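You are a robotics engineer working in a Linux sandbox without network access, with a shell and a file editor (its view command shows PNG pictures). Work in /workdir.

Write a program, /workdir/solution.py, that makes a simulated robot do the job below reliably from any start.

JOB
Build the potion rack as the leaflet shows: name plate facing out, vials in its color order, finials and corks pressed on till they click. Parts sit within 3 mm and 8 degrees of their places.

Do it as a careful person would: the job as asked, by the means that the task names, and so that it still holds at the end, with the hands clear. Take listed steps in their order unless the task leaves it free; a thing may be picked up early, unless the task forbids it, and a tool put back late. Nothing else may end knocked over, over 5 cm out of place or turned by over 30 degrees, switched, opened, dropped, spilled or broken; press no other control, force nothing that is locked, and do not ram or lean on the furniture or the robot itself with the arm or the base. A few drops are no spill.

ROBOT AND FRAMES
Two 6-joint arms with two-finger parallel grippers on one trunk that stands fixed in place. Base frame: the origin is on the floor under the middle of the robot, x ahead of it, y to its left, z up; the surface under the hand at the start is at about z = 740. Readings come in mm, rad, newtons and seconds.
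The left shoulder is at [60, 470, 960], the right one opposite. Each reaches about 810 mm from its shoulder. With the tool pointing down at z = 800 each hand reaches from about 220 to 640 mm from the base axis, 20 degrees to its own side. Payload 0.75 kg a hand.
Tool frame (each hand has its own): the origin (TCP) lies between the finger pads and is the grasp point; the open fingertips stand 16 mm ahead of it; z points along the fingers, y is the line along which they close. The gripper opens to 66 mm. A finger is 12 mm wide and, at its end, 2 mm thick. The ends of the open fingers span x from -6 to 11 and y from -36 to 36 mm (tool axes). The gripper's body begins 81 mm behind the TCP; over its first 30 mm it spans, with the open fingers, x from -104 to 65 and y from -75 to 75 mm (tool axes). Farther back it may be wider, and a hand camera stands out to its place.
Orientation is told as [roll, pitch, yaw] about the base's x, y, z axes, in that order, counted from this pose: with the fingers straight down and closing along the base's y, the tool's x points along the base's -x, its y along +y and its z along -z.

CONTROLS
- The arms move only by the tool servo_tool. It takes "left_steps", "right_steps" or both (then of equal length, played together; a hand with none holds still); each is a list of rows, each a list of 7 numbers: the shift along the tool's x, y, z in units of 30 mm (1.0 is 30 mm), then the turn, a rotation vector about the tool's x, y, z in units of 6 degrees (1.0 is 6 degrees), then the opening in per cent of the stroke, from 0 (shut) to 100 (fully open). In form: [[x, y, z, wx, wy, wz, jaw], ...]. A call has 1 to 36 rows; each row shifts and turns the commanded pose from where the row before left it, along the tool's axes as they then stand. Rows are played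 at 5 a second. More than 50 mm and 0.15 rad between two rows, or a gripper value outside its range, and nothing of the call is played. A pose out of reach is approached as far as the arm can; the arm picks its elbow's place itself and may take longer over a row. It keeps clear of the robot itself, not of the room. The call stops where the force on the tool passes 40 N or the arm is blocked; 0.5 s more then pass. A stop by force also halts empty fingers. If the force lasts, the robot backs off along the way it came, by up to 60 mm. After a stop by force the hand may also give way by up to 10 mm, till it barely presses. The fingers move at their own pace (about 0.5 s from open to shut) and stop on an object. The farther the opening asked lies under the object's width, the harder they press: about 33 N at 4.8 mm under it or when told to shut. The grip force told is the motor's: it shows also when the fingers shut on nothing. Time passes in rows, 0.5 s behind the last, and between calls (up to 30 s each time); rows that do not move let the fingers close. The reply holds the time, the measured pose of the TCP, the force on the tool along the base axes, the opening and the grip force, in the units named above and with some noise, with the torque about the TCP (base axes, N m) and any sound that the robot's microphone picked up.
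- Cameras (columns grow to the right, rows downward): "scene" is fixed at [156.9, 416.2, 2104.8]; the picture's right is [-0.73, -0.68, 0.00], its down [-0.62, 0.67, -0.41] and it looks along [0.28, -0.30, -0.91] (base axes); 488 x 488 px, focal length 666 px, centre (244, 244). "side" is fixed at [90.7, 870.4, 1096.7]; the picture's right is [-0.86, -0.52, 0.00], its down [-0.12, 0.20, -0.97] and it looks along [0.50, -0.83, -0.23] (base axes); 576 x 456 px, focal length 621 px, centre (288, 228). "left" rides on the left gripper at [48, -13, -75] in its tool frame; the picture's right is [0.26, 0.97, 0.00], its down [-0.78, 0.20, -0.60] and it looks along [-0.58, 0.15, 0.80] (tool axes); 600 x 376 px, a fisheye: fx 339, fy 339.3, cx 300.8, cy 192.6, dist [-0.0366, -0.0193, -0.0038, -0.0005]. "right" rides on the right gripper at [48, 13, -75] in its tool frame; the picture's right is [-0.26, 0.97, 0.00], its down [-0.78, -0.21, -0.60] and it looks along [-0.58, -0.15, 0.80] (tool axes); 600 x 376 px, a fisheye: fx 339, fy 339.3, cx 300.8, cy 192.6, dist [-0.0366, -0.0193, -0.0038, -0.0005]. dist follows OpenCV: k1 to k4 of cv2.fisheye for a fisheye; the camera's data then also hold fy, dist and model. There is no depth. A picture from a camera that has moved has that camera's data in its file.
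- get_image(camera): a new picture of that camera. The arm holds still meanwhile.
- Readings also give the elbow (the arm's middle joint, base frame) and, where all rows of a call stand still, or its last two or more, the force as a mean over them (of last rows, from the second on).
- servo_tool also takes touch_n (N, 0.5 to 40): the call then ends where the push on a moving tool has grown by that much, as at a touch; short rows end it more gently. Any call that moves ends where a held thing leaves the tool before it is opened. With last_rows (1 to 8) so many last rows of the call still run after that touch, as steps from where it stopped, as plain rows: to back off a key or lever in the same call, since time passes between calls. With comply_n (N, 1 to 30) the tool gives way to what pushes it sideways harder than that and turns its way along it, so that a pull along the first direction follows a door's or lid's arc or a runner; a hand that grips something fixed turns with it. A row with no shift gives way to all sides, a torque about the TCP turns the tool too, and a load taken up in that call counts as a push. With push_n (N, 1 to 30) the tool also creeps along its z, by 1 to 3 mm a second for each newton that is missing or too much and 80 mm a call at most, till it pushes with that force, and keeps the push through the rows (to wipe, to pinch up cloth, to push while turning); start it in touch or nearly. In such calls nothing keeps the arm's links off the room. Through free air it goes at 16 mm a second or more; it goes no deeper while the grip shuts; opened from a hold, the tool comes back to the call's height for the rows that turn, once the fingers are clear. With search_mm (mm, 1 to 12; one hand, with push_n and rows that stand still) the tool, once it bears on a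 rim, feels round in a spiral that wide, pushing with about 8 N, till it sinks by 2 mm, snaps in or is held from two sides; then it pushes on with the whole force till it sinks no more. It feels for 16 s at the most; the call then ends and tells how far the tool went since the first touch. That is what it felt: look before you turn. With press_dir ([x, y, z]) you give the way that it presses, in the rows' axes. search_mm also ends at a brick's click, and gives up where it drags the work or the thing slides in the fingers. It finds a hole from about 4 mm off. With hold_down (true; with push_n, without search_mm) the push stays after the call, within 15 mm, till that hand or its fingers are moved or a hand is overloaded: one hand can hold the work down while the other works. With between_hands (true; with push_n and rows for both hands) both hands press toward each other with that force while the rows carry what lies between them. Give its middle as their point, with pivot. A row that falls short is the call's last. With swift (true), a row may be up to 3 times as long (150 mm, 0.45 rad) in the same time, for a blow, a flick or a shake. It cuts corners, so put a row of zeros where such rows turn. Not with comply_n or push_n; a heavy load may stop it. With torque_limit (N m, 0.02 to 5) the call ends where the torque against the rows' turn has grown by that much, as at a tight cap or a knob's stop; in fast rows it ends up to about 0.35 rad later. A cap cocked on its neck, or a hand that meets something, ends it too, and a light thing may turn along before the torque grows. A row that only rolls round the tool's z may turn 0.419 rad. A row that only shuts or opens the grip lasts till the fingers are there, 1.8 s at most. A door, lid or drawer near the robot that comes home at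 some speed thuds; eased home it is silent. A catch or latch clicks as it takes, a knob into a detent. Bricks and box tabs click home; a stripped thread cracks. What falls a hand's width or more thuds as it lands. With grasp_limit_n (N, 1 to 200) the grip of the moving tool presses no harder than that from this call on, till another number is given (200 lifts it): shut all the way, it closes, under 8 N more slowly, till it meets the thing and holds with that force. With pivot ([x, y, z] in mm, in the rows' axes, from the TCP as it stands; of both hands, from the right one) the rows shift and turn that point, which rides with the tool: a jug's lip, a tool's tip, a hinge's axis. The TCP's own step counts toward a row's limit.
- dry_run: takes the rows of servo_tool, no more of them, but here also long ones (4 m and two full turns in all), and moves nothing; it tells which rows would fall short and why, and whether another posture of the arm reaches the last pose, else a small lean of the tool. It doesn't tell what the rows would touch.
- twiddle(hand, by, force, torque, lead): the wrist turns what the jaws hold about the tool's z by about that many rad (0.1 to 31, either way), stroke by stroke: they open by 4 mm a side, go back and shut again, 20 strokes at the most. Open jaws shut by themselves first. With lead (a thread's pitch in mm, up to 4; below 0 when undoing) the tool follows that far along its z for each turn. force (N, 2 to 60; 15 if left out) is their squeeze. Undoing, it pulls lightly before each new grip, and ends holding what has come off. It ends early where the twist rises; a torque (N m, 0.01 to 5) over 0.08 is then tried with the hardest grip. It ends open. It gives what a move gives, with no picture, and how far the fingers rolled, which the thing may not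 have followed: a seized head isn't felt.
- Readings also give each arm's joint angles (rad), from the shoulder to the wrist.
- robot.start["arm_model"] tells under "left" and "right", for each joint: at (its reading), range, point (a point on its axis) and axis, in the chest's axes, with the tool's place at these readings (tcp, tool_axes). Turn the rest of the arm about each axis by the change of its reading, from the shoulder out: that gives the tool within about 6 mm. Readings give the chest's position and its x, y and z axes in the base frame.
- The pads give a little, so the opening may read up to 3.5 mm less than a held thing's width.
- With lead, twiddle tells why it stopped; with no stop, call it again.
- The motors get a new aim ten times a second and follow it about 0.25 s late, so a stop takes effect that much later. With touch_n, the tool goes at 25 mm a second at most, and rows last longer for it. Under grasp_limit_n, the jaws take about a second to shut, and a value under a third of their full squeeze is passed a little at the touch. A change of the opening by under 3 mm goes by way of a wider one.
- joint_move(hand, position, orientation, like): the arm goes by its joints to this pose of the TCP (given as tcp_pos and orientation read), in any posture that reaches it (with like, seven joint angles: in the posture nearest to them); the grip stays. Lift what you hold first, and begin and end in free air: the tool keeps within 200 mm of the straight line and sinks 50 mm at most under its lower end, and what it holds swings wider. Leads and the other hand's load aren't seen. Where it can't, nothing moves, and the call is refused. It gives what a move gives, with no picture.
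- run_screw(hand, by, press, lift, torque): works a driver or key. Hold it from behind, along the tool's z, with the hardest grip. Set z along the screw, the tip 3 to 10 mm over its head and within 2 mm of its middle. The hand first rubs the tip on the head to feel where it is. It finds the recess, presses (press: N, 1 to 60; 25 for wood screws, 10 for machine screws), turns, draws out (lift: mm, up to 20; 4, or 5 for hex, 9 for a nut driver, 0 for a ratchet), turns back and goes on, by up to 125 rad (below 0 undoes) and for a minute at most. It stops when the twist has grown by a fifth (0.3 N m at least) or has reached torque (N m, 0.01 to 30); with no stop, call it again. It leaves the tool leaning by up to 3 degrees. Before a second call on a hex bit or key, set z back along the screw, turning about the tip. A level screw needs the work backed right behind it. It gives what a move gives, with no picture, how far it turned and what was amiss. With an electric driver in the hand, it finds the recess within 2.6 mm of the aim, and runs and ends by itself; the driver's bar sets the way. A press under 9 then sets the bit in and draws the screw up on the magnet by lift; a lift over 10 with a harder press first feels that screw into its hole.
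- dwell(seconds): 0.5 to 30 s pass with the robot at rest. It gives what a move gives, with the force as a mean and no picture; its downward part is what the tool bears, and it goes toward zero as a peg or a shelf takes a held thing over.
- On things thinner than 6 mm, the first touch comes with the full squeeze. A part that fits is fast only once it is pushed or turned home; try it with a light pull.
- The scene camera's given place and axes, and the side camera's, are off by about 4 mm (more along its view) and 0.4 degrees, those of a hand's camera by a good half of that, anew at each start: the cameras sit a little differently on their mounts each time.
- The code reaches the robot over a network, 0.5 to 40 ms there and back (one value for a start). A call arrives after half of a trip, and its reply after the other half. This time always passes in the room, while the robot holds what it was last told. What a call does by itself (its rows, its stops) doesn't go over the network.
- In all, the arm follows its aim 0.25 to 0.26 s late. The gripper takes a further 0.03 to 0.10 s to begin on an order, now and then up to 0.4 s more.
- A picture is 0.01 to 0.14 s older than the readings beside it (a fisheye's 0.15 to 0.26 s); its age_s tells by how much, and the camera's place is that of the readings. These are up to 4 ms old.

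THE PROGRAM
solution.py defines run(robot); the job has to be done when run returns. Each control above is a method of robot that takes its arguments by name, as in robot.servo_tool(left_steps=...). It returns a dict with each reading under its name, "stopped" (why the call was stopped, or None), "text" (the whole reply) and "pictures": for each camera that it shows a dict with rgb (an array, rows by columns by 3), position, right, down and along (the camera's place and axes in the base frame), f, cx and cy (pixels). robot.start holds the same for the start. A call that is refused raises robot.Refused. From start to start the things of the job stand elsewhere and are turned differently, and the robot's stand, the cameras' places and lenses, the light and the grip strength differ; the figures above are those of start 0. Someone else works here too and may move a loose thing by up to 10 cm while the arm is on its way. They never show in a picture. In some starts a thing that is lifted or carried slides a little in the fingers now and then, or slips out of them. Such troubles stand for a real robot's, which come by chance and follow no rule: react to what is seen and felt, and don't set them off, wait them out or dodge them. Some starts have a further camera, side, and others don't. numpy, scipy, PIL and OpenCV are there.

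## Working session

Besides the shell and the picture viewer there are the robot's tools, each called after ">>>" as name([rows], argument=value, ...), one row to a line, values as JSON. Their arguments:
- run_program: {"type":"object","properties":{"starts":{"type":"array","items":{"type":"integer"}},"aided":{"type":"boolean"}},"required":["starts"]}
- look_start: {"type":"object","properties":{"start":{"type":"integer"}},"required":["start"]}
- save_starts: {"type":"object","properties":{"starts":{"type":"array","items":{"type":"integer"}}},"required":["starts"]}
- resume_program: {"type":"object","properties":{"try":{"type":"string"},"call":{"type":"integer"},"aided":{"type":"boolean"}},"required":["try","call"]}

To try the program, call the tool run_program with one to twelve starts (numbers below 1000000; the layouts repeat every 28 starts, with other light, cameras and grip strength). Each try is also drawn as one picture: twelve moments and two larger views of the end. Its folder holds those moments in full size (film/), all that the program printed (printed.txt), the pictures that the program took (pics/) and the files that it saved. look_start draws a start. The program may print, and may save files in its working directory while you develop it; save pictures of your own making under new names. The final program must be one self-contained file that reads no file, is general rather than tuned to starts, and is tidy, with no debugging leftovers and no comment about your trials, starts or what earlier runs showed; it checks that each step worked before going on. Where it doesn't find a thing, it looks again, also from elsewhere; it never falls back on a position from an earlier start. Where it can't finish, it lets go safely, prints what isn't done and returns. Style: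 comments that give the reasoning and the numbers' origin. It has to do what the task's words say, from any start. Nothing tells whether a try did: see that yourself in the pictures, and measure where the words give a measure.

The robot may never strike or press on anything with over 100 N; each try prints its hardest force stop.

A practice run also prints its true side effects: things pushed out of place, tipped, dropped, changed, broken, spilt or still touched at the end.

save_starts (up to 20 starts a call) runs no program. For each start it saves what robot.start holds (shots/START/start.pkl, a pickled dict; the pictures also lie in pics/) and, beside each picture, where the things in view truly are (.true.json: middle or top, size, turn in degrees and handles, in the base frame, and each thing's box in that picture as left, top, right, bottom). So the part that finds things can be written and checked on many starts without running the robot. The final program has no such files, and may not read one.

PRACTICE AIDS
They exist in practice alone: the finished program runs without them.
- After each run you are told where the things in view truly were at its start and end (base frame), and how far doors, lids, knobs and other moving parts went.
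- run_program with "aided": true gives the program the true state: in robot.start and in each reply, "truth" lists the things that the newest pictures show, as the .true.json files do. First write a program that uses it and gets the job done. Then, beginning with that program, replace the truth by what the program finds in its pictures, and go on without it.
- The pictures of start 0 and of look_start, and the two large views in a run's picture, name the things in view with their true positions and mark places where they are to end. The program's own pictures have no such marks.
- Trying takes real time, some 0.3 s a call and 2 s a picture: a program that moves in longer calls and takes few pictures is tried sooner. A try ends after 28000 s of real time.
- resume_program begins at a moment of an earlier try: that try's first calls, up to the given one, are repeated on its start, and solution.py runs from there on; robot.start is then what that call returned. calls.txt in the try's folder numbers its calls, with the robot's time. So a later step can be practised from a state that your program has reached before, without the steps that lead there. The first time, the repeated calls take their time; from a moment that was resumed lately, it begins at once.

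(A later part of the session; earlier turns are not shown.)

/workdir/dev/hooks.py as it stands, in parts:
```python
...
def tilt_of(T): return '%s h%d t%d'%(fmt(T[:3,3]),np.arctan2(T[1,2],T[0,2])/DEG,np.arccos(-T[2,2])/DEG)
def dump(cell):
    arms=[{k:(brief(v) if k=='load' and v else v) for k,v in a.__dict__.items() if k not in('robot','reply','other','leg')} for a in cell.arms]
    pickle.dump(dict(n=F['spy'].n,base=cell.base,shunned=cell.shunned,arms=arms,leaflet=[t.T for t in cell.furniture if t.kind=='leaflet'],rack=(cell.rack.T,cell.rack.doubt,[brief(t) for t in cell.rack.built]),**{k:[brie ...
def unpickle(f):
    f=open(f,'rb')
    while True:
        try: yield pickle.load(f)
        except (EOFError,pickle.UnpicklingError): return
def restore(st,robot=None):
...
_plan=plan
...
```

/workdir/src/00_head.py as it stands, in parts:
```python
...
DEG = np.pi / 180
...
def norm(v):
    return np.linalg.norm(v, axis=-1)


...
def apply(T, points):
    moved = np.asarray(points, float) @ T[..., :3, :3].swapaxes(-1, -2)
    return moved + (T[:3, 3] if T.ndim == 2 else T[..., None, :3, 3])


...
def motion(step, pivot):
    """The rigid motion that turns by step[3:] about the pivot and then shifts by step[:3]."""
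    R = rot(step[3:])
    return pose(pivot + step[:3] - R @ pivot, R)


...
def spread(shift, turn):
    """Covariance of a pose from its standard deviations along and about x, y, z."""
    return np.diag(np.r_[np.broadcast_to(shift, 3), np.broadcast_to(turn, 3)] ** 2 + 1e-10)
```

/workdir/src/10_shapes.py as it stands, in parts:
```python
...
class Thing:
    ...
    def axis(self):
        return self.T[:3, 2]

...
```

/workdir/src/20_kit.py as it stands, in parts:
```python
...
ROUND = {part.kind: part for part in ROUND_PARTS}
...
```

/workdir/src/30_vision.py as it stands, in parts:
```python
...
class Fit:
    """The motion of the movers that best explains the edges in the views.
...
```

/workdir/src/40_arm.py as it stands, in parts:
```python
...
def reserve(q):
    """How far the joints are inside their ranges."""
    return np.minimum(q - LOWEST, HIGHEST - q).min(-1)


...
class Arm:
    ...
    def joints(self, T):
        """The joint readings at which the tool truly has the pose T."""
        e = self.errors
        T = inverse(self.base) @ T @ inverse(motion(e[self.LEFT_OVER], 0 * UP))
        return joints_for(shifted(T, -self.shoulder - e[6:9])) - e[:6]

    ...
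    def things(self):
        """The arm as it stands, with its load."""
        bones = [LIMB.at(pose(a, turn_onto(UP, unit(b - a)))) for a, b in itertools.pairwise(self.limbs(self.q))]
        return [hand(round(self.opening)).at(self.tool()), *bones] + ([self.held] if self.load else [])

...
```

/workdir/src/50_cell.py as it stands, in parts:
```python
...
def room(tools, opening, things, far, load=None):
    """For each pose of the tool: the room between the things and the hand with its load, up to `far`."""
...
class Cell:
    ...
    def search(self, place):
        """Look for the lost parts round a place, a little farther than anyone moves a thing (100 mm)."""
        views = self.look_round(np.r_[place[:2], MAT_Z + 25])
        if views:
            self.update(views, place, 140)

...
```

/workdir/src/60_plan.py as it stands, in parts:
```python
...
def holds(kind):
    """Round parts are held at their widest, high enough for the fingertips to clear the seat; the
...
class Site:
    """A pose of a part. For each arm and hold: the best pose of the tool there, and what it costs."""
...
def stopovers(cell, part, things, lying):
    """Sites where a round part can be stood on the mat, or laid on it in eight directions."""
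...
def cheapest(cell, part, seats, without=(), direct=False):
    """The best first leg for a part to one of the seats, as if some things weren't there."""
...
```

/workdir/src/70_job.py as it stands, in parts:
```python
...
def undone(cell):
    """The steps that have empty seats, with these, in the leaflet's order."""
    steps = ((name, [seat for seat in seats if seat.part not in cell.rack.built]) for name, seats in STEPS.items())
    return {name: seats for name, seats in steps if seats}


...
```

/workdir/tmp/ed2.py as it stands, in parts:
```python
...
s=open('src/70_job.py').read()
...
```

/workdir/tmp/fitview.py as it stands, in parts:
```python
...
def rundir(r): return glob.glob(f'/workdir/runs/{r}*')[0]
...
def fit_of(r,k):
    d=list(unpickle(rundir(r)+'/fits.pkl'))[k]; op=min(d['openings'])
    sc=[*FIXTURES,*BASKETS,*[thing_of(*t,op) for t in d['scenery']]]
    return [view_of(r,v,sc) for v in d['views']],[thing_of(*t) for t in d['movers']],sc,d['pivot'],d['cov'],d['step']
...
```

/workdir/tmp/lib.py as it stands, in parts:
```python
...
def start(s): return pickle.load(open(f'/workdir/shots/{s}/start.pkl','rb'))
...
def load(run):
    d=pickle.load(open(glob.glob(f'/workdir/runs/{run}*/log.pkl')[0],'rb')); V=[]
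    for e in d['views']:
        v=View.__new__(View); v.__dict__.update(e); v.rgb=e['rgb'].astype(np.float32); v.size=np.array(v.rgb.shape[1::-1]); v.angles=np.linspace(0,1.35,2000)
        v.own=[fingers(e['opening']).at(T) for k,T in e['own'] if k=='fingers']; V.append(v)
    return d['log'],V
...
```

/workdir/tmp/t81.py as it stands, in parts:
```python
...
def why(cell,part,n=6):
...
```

```bash
cd /workdir && cat > tmp/t83.py <<'E'
exec(open('tmp/t81.py').read().split("if __name__=='__main__':\n  for s,name")[0])
S=list(unpickle('runs/019_start76/states.pkl')); st=S[-1]; cell=restore(st)
part=[p for p in cell.loose if p.kind=='post'][0]; why(cell,part)
print([np.round(a.errors[:9]/np.r_[[DEG]*6,1,1,1],1) for a in cell.arms])
m=start(20)['arm_model']['left']; print(m['range'],m['at'])
for r,n in(('019_start72',335),('019_start75',340)):
    st=[s for s in unpickle(f'runs/{r}/states.pkl') if s['n']==n][0]; cell=restore(st); name=next(iter(undone(cell))); seats=undone(cell)[name]
    leg=_plan(cell,[p for p in cell.loose if p.kind==seats[0].part.kind],seats); o=holds(leg.part.kind).opening
    print(r,tilt_of(leg.put),'res',reserve(leg.arm.joints(leg.put)),leg.arm.joints(leg.put),[(t.kind,round(float(room(leg.put[None],o,[t],12)[0]),1),round(float(room(leg.put[None],25,[t],12)[0]),1)) for t in cell.things(leg.part) if room(leg.put[None],o,[t],12)<11])
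E
OMP_NUM_THREADS=1 timeout 300 python3 tmp/t83.py; cat > tmp/t84.py <<'E'
import re,glob,numpy as np,collections
D=collections.defaultdict(list)
for f in sorted(glob.glob('runs/01[79]_*/log.txt')+glob.glob('runs/02*/log.txt')):
    for l in open(f):
        m=re.search(r'confirm (\w+) fit#\d+ \S+ share (\S+) n (\d+) \[(\S+) (\S+) (\S+) \|.*est-true \[(\S+) (\S+) (\S+)\] tilt (\d+)',l)
        if m:
            k=m[1] if m[1] in('cork','post','finial','rail','plate') else 'vial'; v=np.array(m.groups()[1:],float)
            D[k,'up' if v[-1]<5 or v[-1]>175 else 'lying'].append([*v[:2],np.hypot(*(v[5:7]-v[2:4])),np.hypot(*v[5:7])])
np.set_printoptions(precision=1,suppress=True,linewidth=200)
for k,v in sorted(D.items()):
    v=np.array(v); v=v[v[:,2]<15]; print(k,len(v),'before',np.percentile(v[:,2],[50,90,100]),'after',np.percentile(v[:,3],[50,90,100]),'bad',[(float(a),int(b),round(float(c),1),round(float(d),1)) for a,b,c,d in v if d>2.2 or c>2.5])
E
python3 tmp/t84.py
```

```text
post [207.69 109.43 752.28] [ 0.99 -0.06  0.14] leaflet [array([227.84,  11.13, 741.  ])]
left 45
   [199.0 111.6 757.2] h-23 t40 roll 15 free 0.0 res 0.03 [('table', 0.0), ('rail', 3.0)]
   [181.0 111.0 755.0] h-3 t37 roll 0 free -2.1 res 0.02 [('table', 1.0), ('board', 4.5), ('bar', 0.0), ('post', -2.0), ('rail', -2.1)]
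   [187.1 113.1 758.7] h-28 t33 roll 15 free -3.0 res 0.02 [('table', -3.0), ('rail', -1.1)]
   [181.9 112.8 755.7] h-28 t33 roll 15 free -3.1 res 0.05 [('table', -3.0), ('board', 3.3), ('board', 4.0), ('rail', -3.1)]
   [203.7 112.1 760.8] h-23 t40 roll 15 free -3.6 res 0.02 [('table', -1.0), ('rail', -3.6)]
   [210.2 110.7 757.8] h-19 t47 roll 15 free -4.0 res 0.03 [('table', 0.0), ('board', -4.0), ('board', -4.0), ('rail', 2.5)]
right 0
[array([ 0.1,  0.3, -1.1, -0.8, -0.9, -2. , -9.8,  4.2, -1.4]), array([ -0.6,  -0.4,  -0.5,   1.4,  -1.2,   3.1, -11.5,   1.2,  -3.5])]
[[-3.05433, 3.05433], [-1.81514, 1.22173], [0.0, 0.0], [0.03491, 3.10669], [-3.05433, 3.05433], [-1.8326, 2.19911], [-3.05433, 3.05433]] [0.92852, 0.39218, 0.0, 1.15558, 0.00087, 1.60972, 0.92328]
019_start72 [-2.0 -34.6 834.3] h-79 t37 res 0.2435537622399998 [-0.78  0.95  0.95 -0.55  0.76 -2.27] [('rail', 6.0, 6.0), ('finial', 8.0, 8.0), ('red', 5.0, 5.0), ('yellow', 10.0, 9.0), ('green', 3.9, -1.7)]
019_start75 [1.7 -84.4 838.3] h-77 t29 res 0.28885468372283385 [-0.92  0.9   0.97 -0.2   0.86  0.65] [('rail', 6.0, 6.0), ('green', 8.4, 8.4), ('blue', 4.9, 1.5)]
('cork', 'lying') 7 before [0.9 1.6 2.1] after [0.4 1.4 2.2] bad [(1.0, 20, 1.3, 2.2)]
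('cork', 'up') 61 before [0.4 1.  2.4] after [0.5 1.2 5.3] bad [(1.0, 7, 1.0, 5.3), (0.29, 2, 0.6, 3.3), (0.29, 2, 0.4, 4.1)]
('finial', 'lying') 5 before [0.8 5.7 8.2] after [0.9 1.8 2.2] bad [(1.0, 18, 8.2, 1.2)]
('finial', 'up') 23 before [0.5 1.2 2.4] after [0.6 1.3 3.2] bad [(0.36, 13, 0.2, 3.2)]
('plate', 'up') 14 before [0. 0. 0.] after [1.  5.5 5.6] bad [(0.73, 16, 0.0, 5.6), (0.83, 20, 0.0, 5.3), (0.65, 15, 0.0, 5.5), (0.71, 17, 0.0, 5.4)]
('post', 'lying') 3 before [1.1 1.1 1.1] after [0.6 1.  1.1] bad []
('post', 'up') 26 before [0.4 0.7 1.3] after [0.5 1.3 2.6] bad [(0.45, 14, 0.2, 2.6)]
('rail', 'up') 12 before [0. 0. 0.] after [0.3 0.5 0.5] bad []
('vial', 'lying') 9 before [0.6 2.5 8. ] after [1.  2.5 3.5] bad [(0.98, 107, 8.0, 1.3), (0.81, 46, 1.1, 2.3), (0.66, 82, 0.6, 3.5)]
('vial', 'up') 71 before [0.4 1.2 2.3] after [0.7 1.8 4.5] bad [(0.5, 31, 1.3, 2.2), (0.59, 36, 0.3, 2.4), (0.29, 19, 0.3, 2.5), (0.71, 20, 0.5, 3.1), (0.56, 18, 0.8, 2.2), (0.5, 34, 0.1, 4.5), (0.52, 27, 0.3, 2.9)]
```

```bash
cd /workdir && cat > tmp/t83.py <<'E'
exec(open('tmp/t81.py').read().split("if __name__=='__main__':\n  for s,name")[0])
S=list(unpickle('runs/019_start76/states.pkl')); st=S[-1]; cell=restore(st)
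part=[p for p in cell.loose if p.kind=='post'][0]; things=cell.things(part)
s=Site(cell,part,things); ok=np.nonzero(np.isfinite(s.costs))[0]; print(ok,s.costs[ok],[tilt_of(s.tools[k]) for k in ok])
for lying in (0,1):
    E=stopovers(cell,part,things,lying); print(len(E),[np.round(min(e.costs[k] for e in E),1) for k in ok])
seats=undone(cell)['posts']; print(cheapest(cell,part,seats).cost)
E
OMP_NUM_THREADS=1 timeout 300 python3 tmp/t83.py; sed -n 1,40p tmp/fitview.py
```

```text
[] [] []
5 []
40 []
inf
exec(open('/workdir/tmp/lib.py').read())
def unpickle(f):
    f=open(f,'rb')
    while True:
        try: yield pickle.load(f)
        except (EOFError,pickle.UnpicklingError): return
def rundir(r): return glob.glob(f'/workdir/runs/{r}*')[0]
def thing_of(kind,T,opening=66):
    K={**KINDS,'bar':BASE,'leaflet':LEAFLET,'trunk':TRUNK,'limb':LIMB}
    return (fingers(opening) if kind=='fingers' else hand(round(opening)) if kind=='hand' else K[kind]).at(T)
@functools.cache
def picmap(r):
    N=[e['n'] for e in unpickle(rundir(r)+'/calls.pkl') if e['name']=='get_image']; P=sorted((f for f in glob.glob(rundir(r)+'/pics/*.png') if '/000_' not in f),key=lambda f:int(f.split('/')[-1].split('_')[0]))
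    if len(N)!=len(P): print('pics',len(N),len(P))
    return dict(zip(N[::-1],P[::-1]))
def picfile(r,n): return picmap(r)[n]
def view_of(r,d,things=()):
    f=picfile(r,d['n']); p=json.load(open(f[:-3]+'json')); p['rgb']=cv2.imread(f)[...,::-1]
    v=View(p); v.T=d['T']; v.own=[thing_of(k,T,d['opening']) for k,T in d['own']]; v.n=d['n']; v.side=d['side']; v.balance([*FIXTURES,*things]); return v
def fit_of(r,k):
    d=list(unpickle(rundir(r)+'/fits.pkl'))[k]; op=min(d['openings'])
    sc=[*FIXTURES,*BASKETS,*[thing_of(*t,op) for t in d['scenery']]]
    return [view_of(r,v,sc) for v in d['views']],[thing_of(*t) for t in d['movers']],sc,d['pivot'],d['cov'],d['step']
def tiles(r,k,half=55,px=400,refit=True):
    V,M,S,p,cov,step=fit_of(r,k); f=Fit(V,M,S,p,cov); out=[]
    if not refit: f.step=step
    c=apply(f.M,M[0].centre)
    for v in V:
        im,proj=crop(v,c,half,px); im=(255*(im/255)**.8).astype(np.uint8)
        g=copy.copy(f); g.views=[v]; keep=f.step.copy(); g.refine(1.0)
        if hasattr(g,'found'):
            P=v.eye+v.rays(g.pixels)*100
            for q,ok in zip(proj(P),g.found): cv2.circle(im,tuple(np.rint(q).astype(int)),1,(0,255,0) if ok else (0,0,255),-1)
        cv2.putText(im,f'#{k} {v.n}{v.side[0]} {g.share:.2f}',(3,14),0,.45,(0,255,255)); out.append(im)
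    return out
def sheet(T,cols=4):
    T=T+[np.zeros_like(T[0])]*(-len(T)%cols); return np.vstack([np.hstack(T[i:i+cols]) for i in range(0,len(T),cols)])
if __name__=='__main__':
    T=[t for k in sys.argv[3:] for t in tiles(sys.argv[1],int(k),float(sys.argv[2]))]; cv2.imwrite('/workdir/tmp/a.png',sheet(T,min(4,len(T))))
```

```bash
cd /workdir && cat > tmp/t85.py <<'E'
import re,glob,sys
for f in sorted(glob.glob('runs/%s*/log.txt'%sys.argv[1])):
    kind=None; out=[]
    for l in open(f):
        w=l.split()
        if 'PLAN' in l:
            if out and re.search(sys.argv[2],kind): print(f[9:16],kind,' '.join(out))
            kind=w[4]; out=[]
        m=re.search(r'(slid|dip|stuck) \[(\S+) (\S+) (\S+)\]',l)
        if m and 'look' not in l: out.append('%s(%.0f,%.0f,%.0f)%s'%(m[1][0],*map(float,m.groups()[1:]),'!' if 'False' in l else ''))
        m=re.search(r'(down|press \d+) \[(\S+) (\S+) (\S+) .*\[(\S+) (\S+) (\S+)\]',l)
        if m: out.append('%s%.1f/%.0fN'%(m[1][0].upper(),float(m[4]),float(m[7])))
        m=re.search(r' is \[(\S+) (\S+) (\S+)',l)
        if m: out.append('|z%.1f'%float(m[3]))
        if 'heard' in l: out.append(l.split('heard:')[1].strip())
        if 'SETB' in l: out.append('SETB')
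E
python3 tmp/t85.py 019 "red|yellow|green|blue|purple" | grep "s("; python3 tmp/t85.py 019 "plate|post|rail" | grep "d("
```

```text
start57 red |z58.8 s(2,3,-4) d(1,4,-9) D0.3/2N P-0.5/7N |z-0.0
start57 yellow |z59.0 s(3,2,-2) d(2,2,-5) D-0.5/6N P-0.6/8N |z-0.1
start57 green |z62.7 s(4,2,-2) d(2,2,-10) D0.2/1N P-0.5/6N |z1.9 s(-1,1,-1) d(-0,2,-3) D0.6/-2N P-0.6/10N |z0.2
start57 blue |z56.3 s(2,2,-6) d(1,2,-10) D1.1/2N P-0.3/4N |z-0.3
start57 purple |z56.8 s(3,2,-4) d(1,2,-12) D-0.4/4N P-0.5/5N |z1.3
start63 red |z58.6 s(0,3,-5) d(-2,3,-12) D0.1/2N P-0.2/10N |z0.6
start63 yellow |z59.3 s(1,3,-2) d(1,3,-6) D0.1/1N P-0.9/10N |z0.0
start63 green |z62.9 s(5,4,-2) d(2,4,-10) D0.1/2N P-0.6/8N |z-0.2
start63 blue |z58.5 s(1,-3,-6) d(-1,-3,-11) D2.8/4N P2.8/7N |z3.8 d(-0,-1,-3) D-0.4/-4N P-0.4/4N |z-0.1
start63 purple |z60.3 s(5,-2,-1) d(5,-2,-1)! |z48.1 s(-2,2,-2) d(-3,1,-6) D1.0/1N P-0.6/7N |z2.0 d(0,1,-2) D1.1/-2N P0.9/12N |z-0.0
start65 red |z60.5 s(-5,-4,-4) d(-6,-3,-9)! SETB |z6.0
start65 red |z55.5 s(-3,-2,-5) d(-4,-1,-11) D2.9/10N P2.6/12N |z3.7 d(0,0,-3) D0.2/-1N P0.1/6N |z-0.1
start65 yellow |z58.9 s(-4,-2,-4) d(-5,-1,-11) D3.0/9N P3.0/9N |z3.4 s(1,-1,0) d(2,-1,1)! |z2.8 d(1,0,-2) D-0.2/-2N P-1.3/11N |z-0.5
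start65 green |z56.2 s(-7,-2,-6) d(-7,-2,-13)! |z44.3 SETB |z1.1
start65 green |z56.5 s(-6,0,-7) d(-6,0,-13) D3.8/9N P3.8/11N |z2.9 d(0,2,-4) D-1.0/-3N P-1.1/5N |z-0.9
start65 blue |z57.6 s(-3,-0,-3) d(-4,0,-9) D3.4/6N P3.3/10N |z5.0 d(-0,0,-2) D0.6/-1N P0.9/4N |z1.7 s(-1,1,-2) d(-0,-0,-2)! |z-0.8
start65 purple |z57.1 s(-4,0,-6) d(-4,1,-12) D2.4/4N P-0.2/5N |z1.2
start72 red |z47.2 s(-2,3,-3) d(-3,1,-12) D2.3/7N P-0.4/9N |z-0.2
start72 yellow |z55.0 s(3,2,-2) d(0,2,-14) D1.9/2N P-0.1/3N |z1.0
start72 green |z63.7 s(-4,0,-8) d(-5,2,-16) D1.6/4N P-0.9/6N |z0.0
start72 blue |z59.1 s(1,-2,-3) d(1,-3,-6) D-0.0/1N P-0.7/4N |z-0.4
start72 purple |z55.6 s(0,-3,-3) d(-1,-3,-7) D0.9/1N P-0.3/10N |z0.6
start75 red |z59.0 s(-4,-2,-4) d(-5,-2,-10) D2.2/2N P-0.5/10N |z1.4 D1.2/2N P1.2/6N |z1.6 s(1,-0,1) d(0,-0,-1)! |z0.5
start75 yellow |z58.7 s(-1,-2,-1) d(-2,-1,-6) D0.4/8N P0.3/12N |z1.1
start75 green |z57.6 s(-2,-0,-6) d(-4,1,-11) D2.2/3N P-0.4/6N |z-0.4
start75 blue |z67.4 s(-4,-2,-4) d(-5,0,-14) D0.6/7N P0.8/9N |z-0.1
start75 purple |z56.2 s(-4,1,-6) d(-6,-0,-13)! |z31.7 s(7,-3,-2) d(8,-4,-4)! |z43.4 s(-4,4,-1) d(-6,6,-5)! |z47.9 s(1,-3,-5) d(-1,-3,-11) D0.4/1N P-0.9/3N |z-0.6
start57 plate |z19.4 s(-1,1,-3) d(-0,-0,-7) D0.0/3N P-0.2/10N |z-0.4
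start57 post |z22.0 d(-1,1,-5) D-0.2/5N P-0.3/6N |z0.2
start57 post |z20.5 d(-0,-0,-4) D-0.2/2N P-0.6/8N |z-0.9
start57 rail |z31.3 d(-2,1,-4) |z17.1 s(-0,0,-1) d(2,2,-5) D-0.9/2N P-1.4/4N |z-0.6
start63 plate |z15.3 s(1,0,-1) d(1,0,-2) D6.7/11N P6.7/17N |z6.7 s(2,-1,-1) s(1,1,-2) d(2,-0,-4) D6.0/12N P5.9/18N |z6.7 s(-3,-1,-4) d(-3,-1,-8) D0.4/-0N P-0.5/10N |z-0.4
start63 post |z20.1 s(-0,1,-0) d(-1,-0,-4) D0.4/1N P-0.0/8N |z-0.3
start63 post |z20.6 s(-0,-0,-0) d(-0,0,-4) D1.4/3N P-0.1/6N |z-0.7
start63 rail |z31.4 d(-1,1,-2) |z18.1 d(-2,0,-3) D0.1/2N P-1.2/3N |z-0.6
start65 plate |z16.4 s(-0,1,-0) d(-1,-1,-6) D0.6/4N P0.4/10N |z0.2
start65 post |z23.1 d(-0,-0,-2) D0.5/5N P0.4/8N |z-0.2
start65 post |z21.4 s(1,-2,-1) d(1,-1,-1)! |z9.9 s(0,-1,-1) d(2,-3,-1)! |z9.8 d(-0,1,-2) D-1.0/2N P-1.1/8N |z0.7
start65 rail |z26.1 s(1,1,-1) d(1,-1,-9) |z14.4 d(-1,-1,-6) D-0.3/2N P-1.3/4N |z-0.5
start72 plate |z8.1 s(2,1,-1) s(2,1,-1) s(1,1,-2) d(-0,-1,-9) D1.2/4N P-0.1/9N |z-0.1
start72 post |z21.2 s(2,1,0) d(2,1,0)! |z10.8 s(0,-0,-1) d(-1,0,-2) D-0.1/2N P-0.5/8N |z0.0
start72 post |z23.2 d(0,1,-3) D1.1/1N P-0.7/6N |z-0.5
start72 rail |z28.0 d(-0,1,-6) |z14.8 d(-2,1,-7) D-0.9/4N P-1.2/7N |z-0.5
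start75 plate |z16.9 s(-1,0,-1) d(-1,1,-1)! |z8.8 s(-0,0,-4) d(-1,-0,-8) D1.1/-4N P-0.6/3N |z1.9 D1.7/-3N P-0.6/9N |z0.8
start75 post |z26.0 s(-1,1,0) d(-1,1,-0)! |z10.4 d(-1,1,-7) D-0.4/5N P-0.4/8N |z-0.1
start75 post |z22.3 d(1,1,-4) D2.6/3N P-0.7/4N |z-0.2
start75 rail |z28.4 d(-2,0,-4) |z17.2 d(0,1,-2) D1.6/0N P-1.5/9N |z-0.0
start76 plate |z18.1 s(-4,4,-1) d(-4,4,-1)! |z8.7 s(2,-2,-3) d(2,-2,-3) D4.7/5N P3.3/11N |z3.7 D0.2/4N P0.1/10N |z1.2
```

```bash
cd /workdir && python3 tmp/t85.py 019 "finial|cork" | grep "d("
```

```text
start57 finial |z21.7 d(-2,-2,-7) snap D-0.5/7N
start57 finial |z21.3 d(-2,0,-6) D0.9/2N snap P-0.1/5N
start57 cork |z20.0 d(-1,0,-5) snap D-1.5/8N
start57 cork |z21.1 d(-2,2,-8) snap D-2.2/6N
start57 cork |z19.5 d(-1,-1,-3) snap D-0.8/2N
start57 cork |z19.9 d(-1,-1,-5) D-0.4/3N snap P-1.6/7N
start63 finial |z22.4 d(-1,-2,-6) snap D-0.8/6N
start63 finial |z18.8 s(1,-1,-1) d(-1,-1,-8) snap D0.8/8N
start63 cork |z21.3 s(0,1,-2) d(-1,0,-6) snap D-1.2/6N
start63 cork |z23.3 d(-0,0,-6) D0.1/2N snap P-0.9/5N
start63 cork |z22.5 d(-1,-0,-3) snap D0.2/3N
start63 cork |z19.7 d(-1,-0,-4) D-0.0/3N snap P-0.9/8N
start65 finial |z24.2 d(-1,-0,-2) D2.1/2N snap P0.7/6N
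start65 finial |z21.2 d(-0,0,-3) D1.6/3N snap P0.4/8N
start65 cork |z19.0 d(-0,1,-4) snap D-1.0/9N
start65 cork |z18.6 s(1,-1,-2) d(0,2,-2)! |z9.0 d(-2,-2,-8) D1.0/-1N snap P-1.0/2N
start65 cork |z10.6 d(-0,-2,-9) D0.3/2N snap P-1.4/5N
start65 cork |z21.7 d(-1,-0,-5) D-0.2/3N snap P-1.1/6N
start72 finial |z21.9 d(-0,-1,-4) D0.5/4N snap P-0.7/10N
start72 finial |z23.2 s(-0,-0,-2) d(-1,0,-8) snap D-0.3/8N
start72 cork |z21.3 d(-0,-2,-2) D0.3/3N snap P-1.0/3N
start72 cork |z23.3 d(-2,-2,-8) D0.5/-0N snap P-0.9/4N
start72 cork |z17.2 s(-0,-1,-2) d(-1,0,-7) snap D-0.9/3N
start72 cork |z24.4 d(1,-0,-5) snap D0.0/7N
start75 finial |z21.2 d(-2,1,-7) snap D0.5/6N
start75 finial |z24.9 s(0,0,-2) d(-1,-1,-5) D1.2/4N snap P0.7/5N
start75 cork |z26.0 s(-0,0,-2) d(1,0,-4) D2.4/2N snap P-1.0/2N
start75 cork |z17.2 d(-0,-0,-3) snap D-0.6/5N
start75 cork |z22.8 d(-0,-1,-3) D0.8/1N snap P-1.2/4N
start75 cork |z20.3 d(-0,-1,-6) snap D-1.3/2N
```

```bash
cd /workdir && cat > tmp/t86.py <<'E'
# replay confirm fits with narrow and wide priors
exec(open('/workdir/tmp/fitview.py').read().split("if __name__")[0])
out=[]
for r in sys.argv[2:]:
    Fs=list(unpickle(rundir(r)+'/fits.pkl'))
    for l in open(rundir(r)+'/log.txt'):
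        m=re.search(r'confirm (\w+) fit#(\d+) .*est-true \[(\S+) (\S+) (\S+)\] tilt (\d+)',l)
        if not m: continue
        V,M,S,p,cov,step=fit_of(r,int(m[2])); part=M[0]; true=apply(motion(step,p),part.centre)-np.array(m.groups()[2:5],float); stands=abs(part.axis[2])>.999; row=[]
        for s in (.4,.8,2.5):
            cov=spread((s,s,.2),(0,0,(part.kind not in ROUND)*s/2*DEG)) if stands else spread((s,s,.7),(1+s)*DEG)
            f=Fit(V,M,S,p,cov); row.append((f.share,f.count,norm((apply(f.M,part.centre)-true)[:2])))
        out.append((r,int(m[2]),part.kind,stands,norm((part.centre-true)[:2]),np.array(row)))
pickle.dump(out,open(sys.argv[1],'wb'))
E
export OMP_NUM_THREADS=1; (timeout 550 python3 tmp/t86.py tmp/c1.pkl 019_start57 019_start63 019_start65 019_start72 019_start75 019_start76 > tmp/o1.txt 2>&1 &  timeout 550 python3 tmp/t86.py tmp/c2.pkl 017_start0 017_start12 017_start13 017_start14 017_start21 017_start22 017_start5 > tmp/o2.txt 2>&1; wait); cat tmp/o1.txt tmp/o2.txt | tail; cat > tmp/t87.py <<'E'
import pickle,numpy as np,collections
np.set_printoptions(precision=1,suppress=True,linewidth=200)
O=pickle.load(open('tmp/c1.pkl','rb'))+pickle.load(open('tmp/c2.pkl','rb')); D=collections.defaultdict(list)
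for r,k,kind,st,b,row in O:
    if b<15: D[kind if kind in('cork','post','finial','rail','plate') else 'vial',bool(st)].append([b,*row[:,2]])
    if b>2 or row[:,2].max()>2.5 or row[1,0]<.35: print(r[4:],k,kind,int(st),'%.1f'%b,' '.join('| %.2f %3d %.1f'%tuple(x) for x in row))
for k,v in sorted(D.items()): print(k,len(v),'rms',np.sqrt((np.array(v)**2).mean(0)),'max',np.max(v,0))
E
python3 tmp/t87.py
```

```text
start57 0 plate 1 0.0 | 0.70  16 0.3 | 0.70  16 0.4 | 0.83  20 5.3
start57 20 cork 1 0.8 | 0.00   0 0.8 | 0.00   0 0.8 | 0.00   0 0.8
start57 24 finial 0 8.1 | 0.07   1 8.1 | 0.07   1 8.1 | 1.00  18 1.1
start57 57 cork 1 0.4 | 0.00   0 0.4 | 0.00   0 0.4 | 0.00   0 0.4
start57 60 cork 1 0.5 | 0.00   0 0.5 | 0.00   0 0.5 | 0.00   0 0.5
start63 30 red 1 0.5 | 0.38  10 1.0 | 0.63  19 2.7 | 0.71  20 3.2
start65 22 finial 0 0.8 | 0.44  26 0.8 | 0.45  26 0.9 | 0.53  31 2.8
start65 24 finial 0 2.1 | 0.96  55 0.6 | 0.96  53 0.4 | 0.96  53 0.3
start65 27 red 1 0.1 | 0.40  27 0.5 | 0.47  31 0.8 | 0.50  34 4.5
start65 30 red 1 1.6 | 0.28  21 0.7 | 0.31  22 0.1 | 0.38  28 0.4
start65 41 green 1 0.3 | 0.43  23 0.6 | 0.59  30 2.8 | 0.52  27 2.9
start65 60 cork 1 0.4 | 0.75   6 0.6 | 0.75   6 0.7 | 0.67   4 5.9
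start65 69 cork 0 0.1 | 0.00   0 0.1 | 0.00   0 0.1 | 0.00   0 0.1
start65 75 cork 1 0.2 | 0.00   0 0.2 | 0.00   0 0.2 | 0.00   0 0.2
start72 0 plate 1 0.0 | 0.90  18 0.3 | 0.81  17 0.5 | 0.65  15 5.5
start72 28 red 0 0.5 | 0.68  81 2.2 | 0.64  79 2.7 | 0.65  80 3.7
start72 53 purple 1 2.0 | 0.27  18 2.4 | 0.26  17 0.6 | 0.33  22 1.0
start72 69 cork 1 0.4 | 0.00   0 0.4 | 0.00   0 0.4 | 0.00   0 0.4
start75 0 plate 1 0.0 | 0.74  17 0.4 | 0.74  17 0.5 | 0.71  17 5.4
start75 11 post 0 1.1 | 0.00   0 1.1 | 0.00   0 1.1 | 0.00   0 1.1
start75 26 red 1 2.3 | 0.42  30 1.1 | 0.55  39 0.8 | 0.54  38 0.7
start75 32 yellow 1 1.5 | 0.31  20 1.4 | 0.33  21 1.5 | 0.36  23 1.5
start75 57 cork 1 0.7 | 0.00   0 0.7 | 0.00   0 0.7 | 0.00   0 0.7
start75 68 cork 0 2.1 | 0.90  55 0.7 | 0.98  60 0.5 | 0.98  58 0.4
start12 0 plate 1 0.0 | 0.56  14 0.3 | 0.52  11 0.5 | 0.73  16 5.6
start12 60 cork 1 1.0 | 0.00   0 1.0 | 0.00   0 1.0 | 0.00   0 1.0
start13 47 purple 1 0.2 | 0.31  22 0.5 | 0.35  23 0.8 | 0.33  22 0.9
start13 56 cork 1 1.0 | 0.50   4 1.2 | 0.50   4 1.1 | 1.00   7 5.5
start13 59 cork 1 0.5 | 0.00   0 0.5 | 0.00   0 0.5 | 0.00   0 0.5
start13 65 cork 1 0.4 | 0.00   0 0.4 | 0.00   0 0.4 | 0.00   0 0.4
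start14 25 finial 1 2.4 | 0.23   9 2.4 | 0.90  38 1.3 | 1.00  39 1.5
start14 53 cork 1 0.6 | 0.75   6 0.7 | 0.75   6 0.7 | 1.00   7 5.4
start14 57 cork 1 0.5 | 0.00   0 0.5 | 0.00   0 0.5 | 0.00   0 0.5
start22 26 finial 1 2.4 | 0.57  25 1.3 | 0.88  36 0.6 | 0.86  37 0.3
start22 54 cork 1 0.4 | 0.36   8 0.4 | 0.38   9 0.5 | 0.58  11 4.0
start22 57 cork 1 0.9 | 0.00   0 0.9 | 0.00   0 0.9 | 0.00   0 0.9
start22 71 cork 1 2.4 | 0.21   3 2.5 | 0.31   4 0.9 | 0.38   5 0.5
start5 8 post 1 0.4 | 0.53  17 0.7 | 0.55  17 0.7 | 0.48  13 4.3
start5 19 finial 1 0.3 | 0.65  24 0.4 | 0.67  26 0.7 | 0.39  15 3.4
start5 33 yellow 1 0.6 | 0.22  14 0.7 | 0.26  16 0.5 | 0.33  22 1.5
start5 41 green 0 8.0 | 0.19  21 7.6 | 0.32  35 6.8 | 0.97 105 1.3
start5 57 cork 1 0.5 | 0.00   0 0.5 | 0.00   0 0.5 | 0.00   0 0.5
start5 63 cork 1 0.8 | 0.00   0 0.8 | 0.00   0 0.8 | 0.00   0 0.8
('cork', False) 7 rms [1.1 0.7 0.8 0.9] max [2.1 1.5 1.8 2.3]
('cork', True) 61 rms [0.7 0.6 0.6 1.5] max [2.4 2.5 1.4 5.9]
('finial', False) 5 rms [3.8 3.7 3.7 1.4] max [8.1 8.1 8.1 2.8]
('finial', True) 23 rms [0.9 0.8 0.6 1. ] max [2.4 2.4 1.3 3.4]
('plate', True) 13 rms [0.  0.6 0.7 3.1] max [0.1 1.  1.1 5.6]
('post', False) 3 rms [0.9 0.8 0.8 0.8] max [1.1 1.1 1.1 1.1]
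('post', True) 26 rms [0.5 0.5 0.6 1.1] max [1.4 1.2 1.2 4.3]
('rail', True) 12 rms [0.  0.3 0.3 0.3] max [0.1 0.4 0.5 0.5]
('vial', False) 9 rms [2.7 2.7 2.5 1.7] max [8.  7.6 6.8 3.7]
('vial', True) 71 rms [0.7 0.7 1.  1.3] max [2.3 2.4 2.8 4.5]
```

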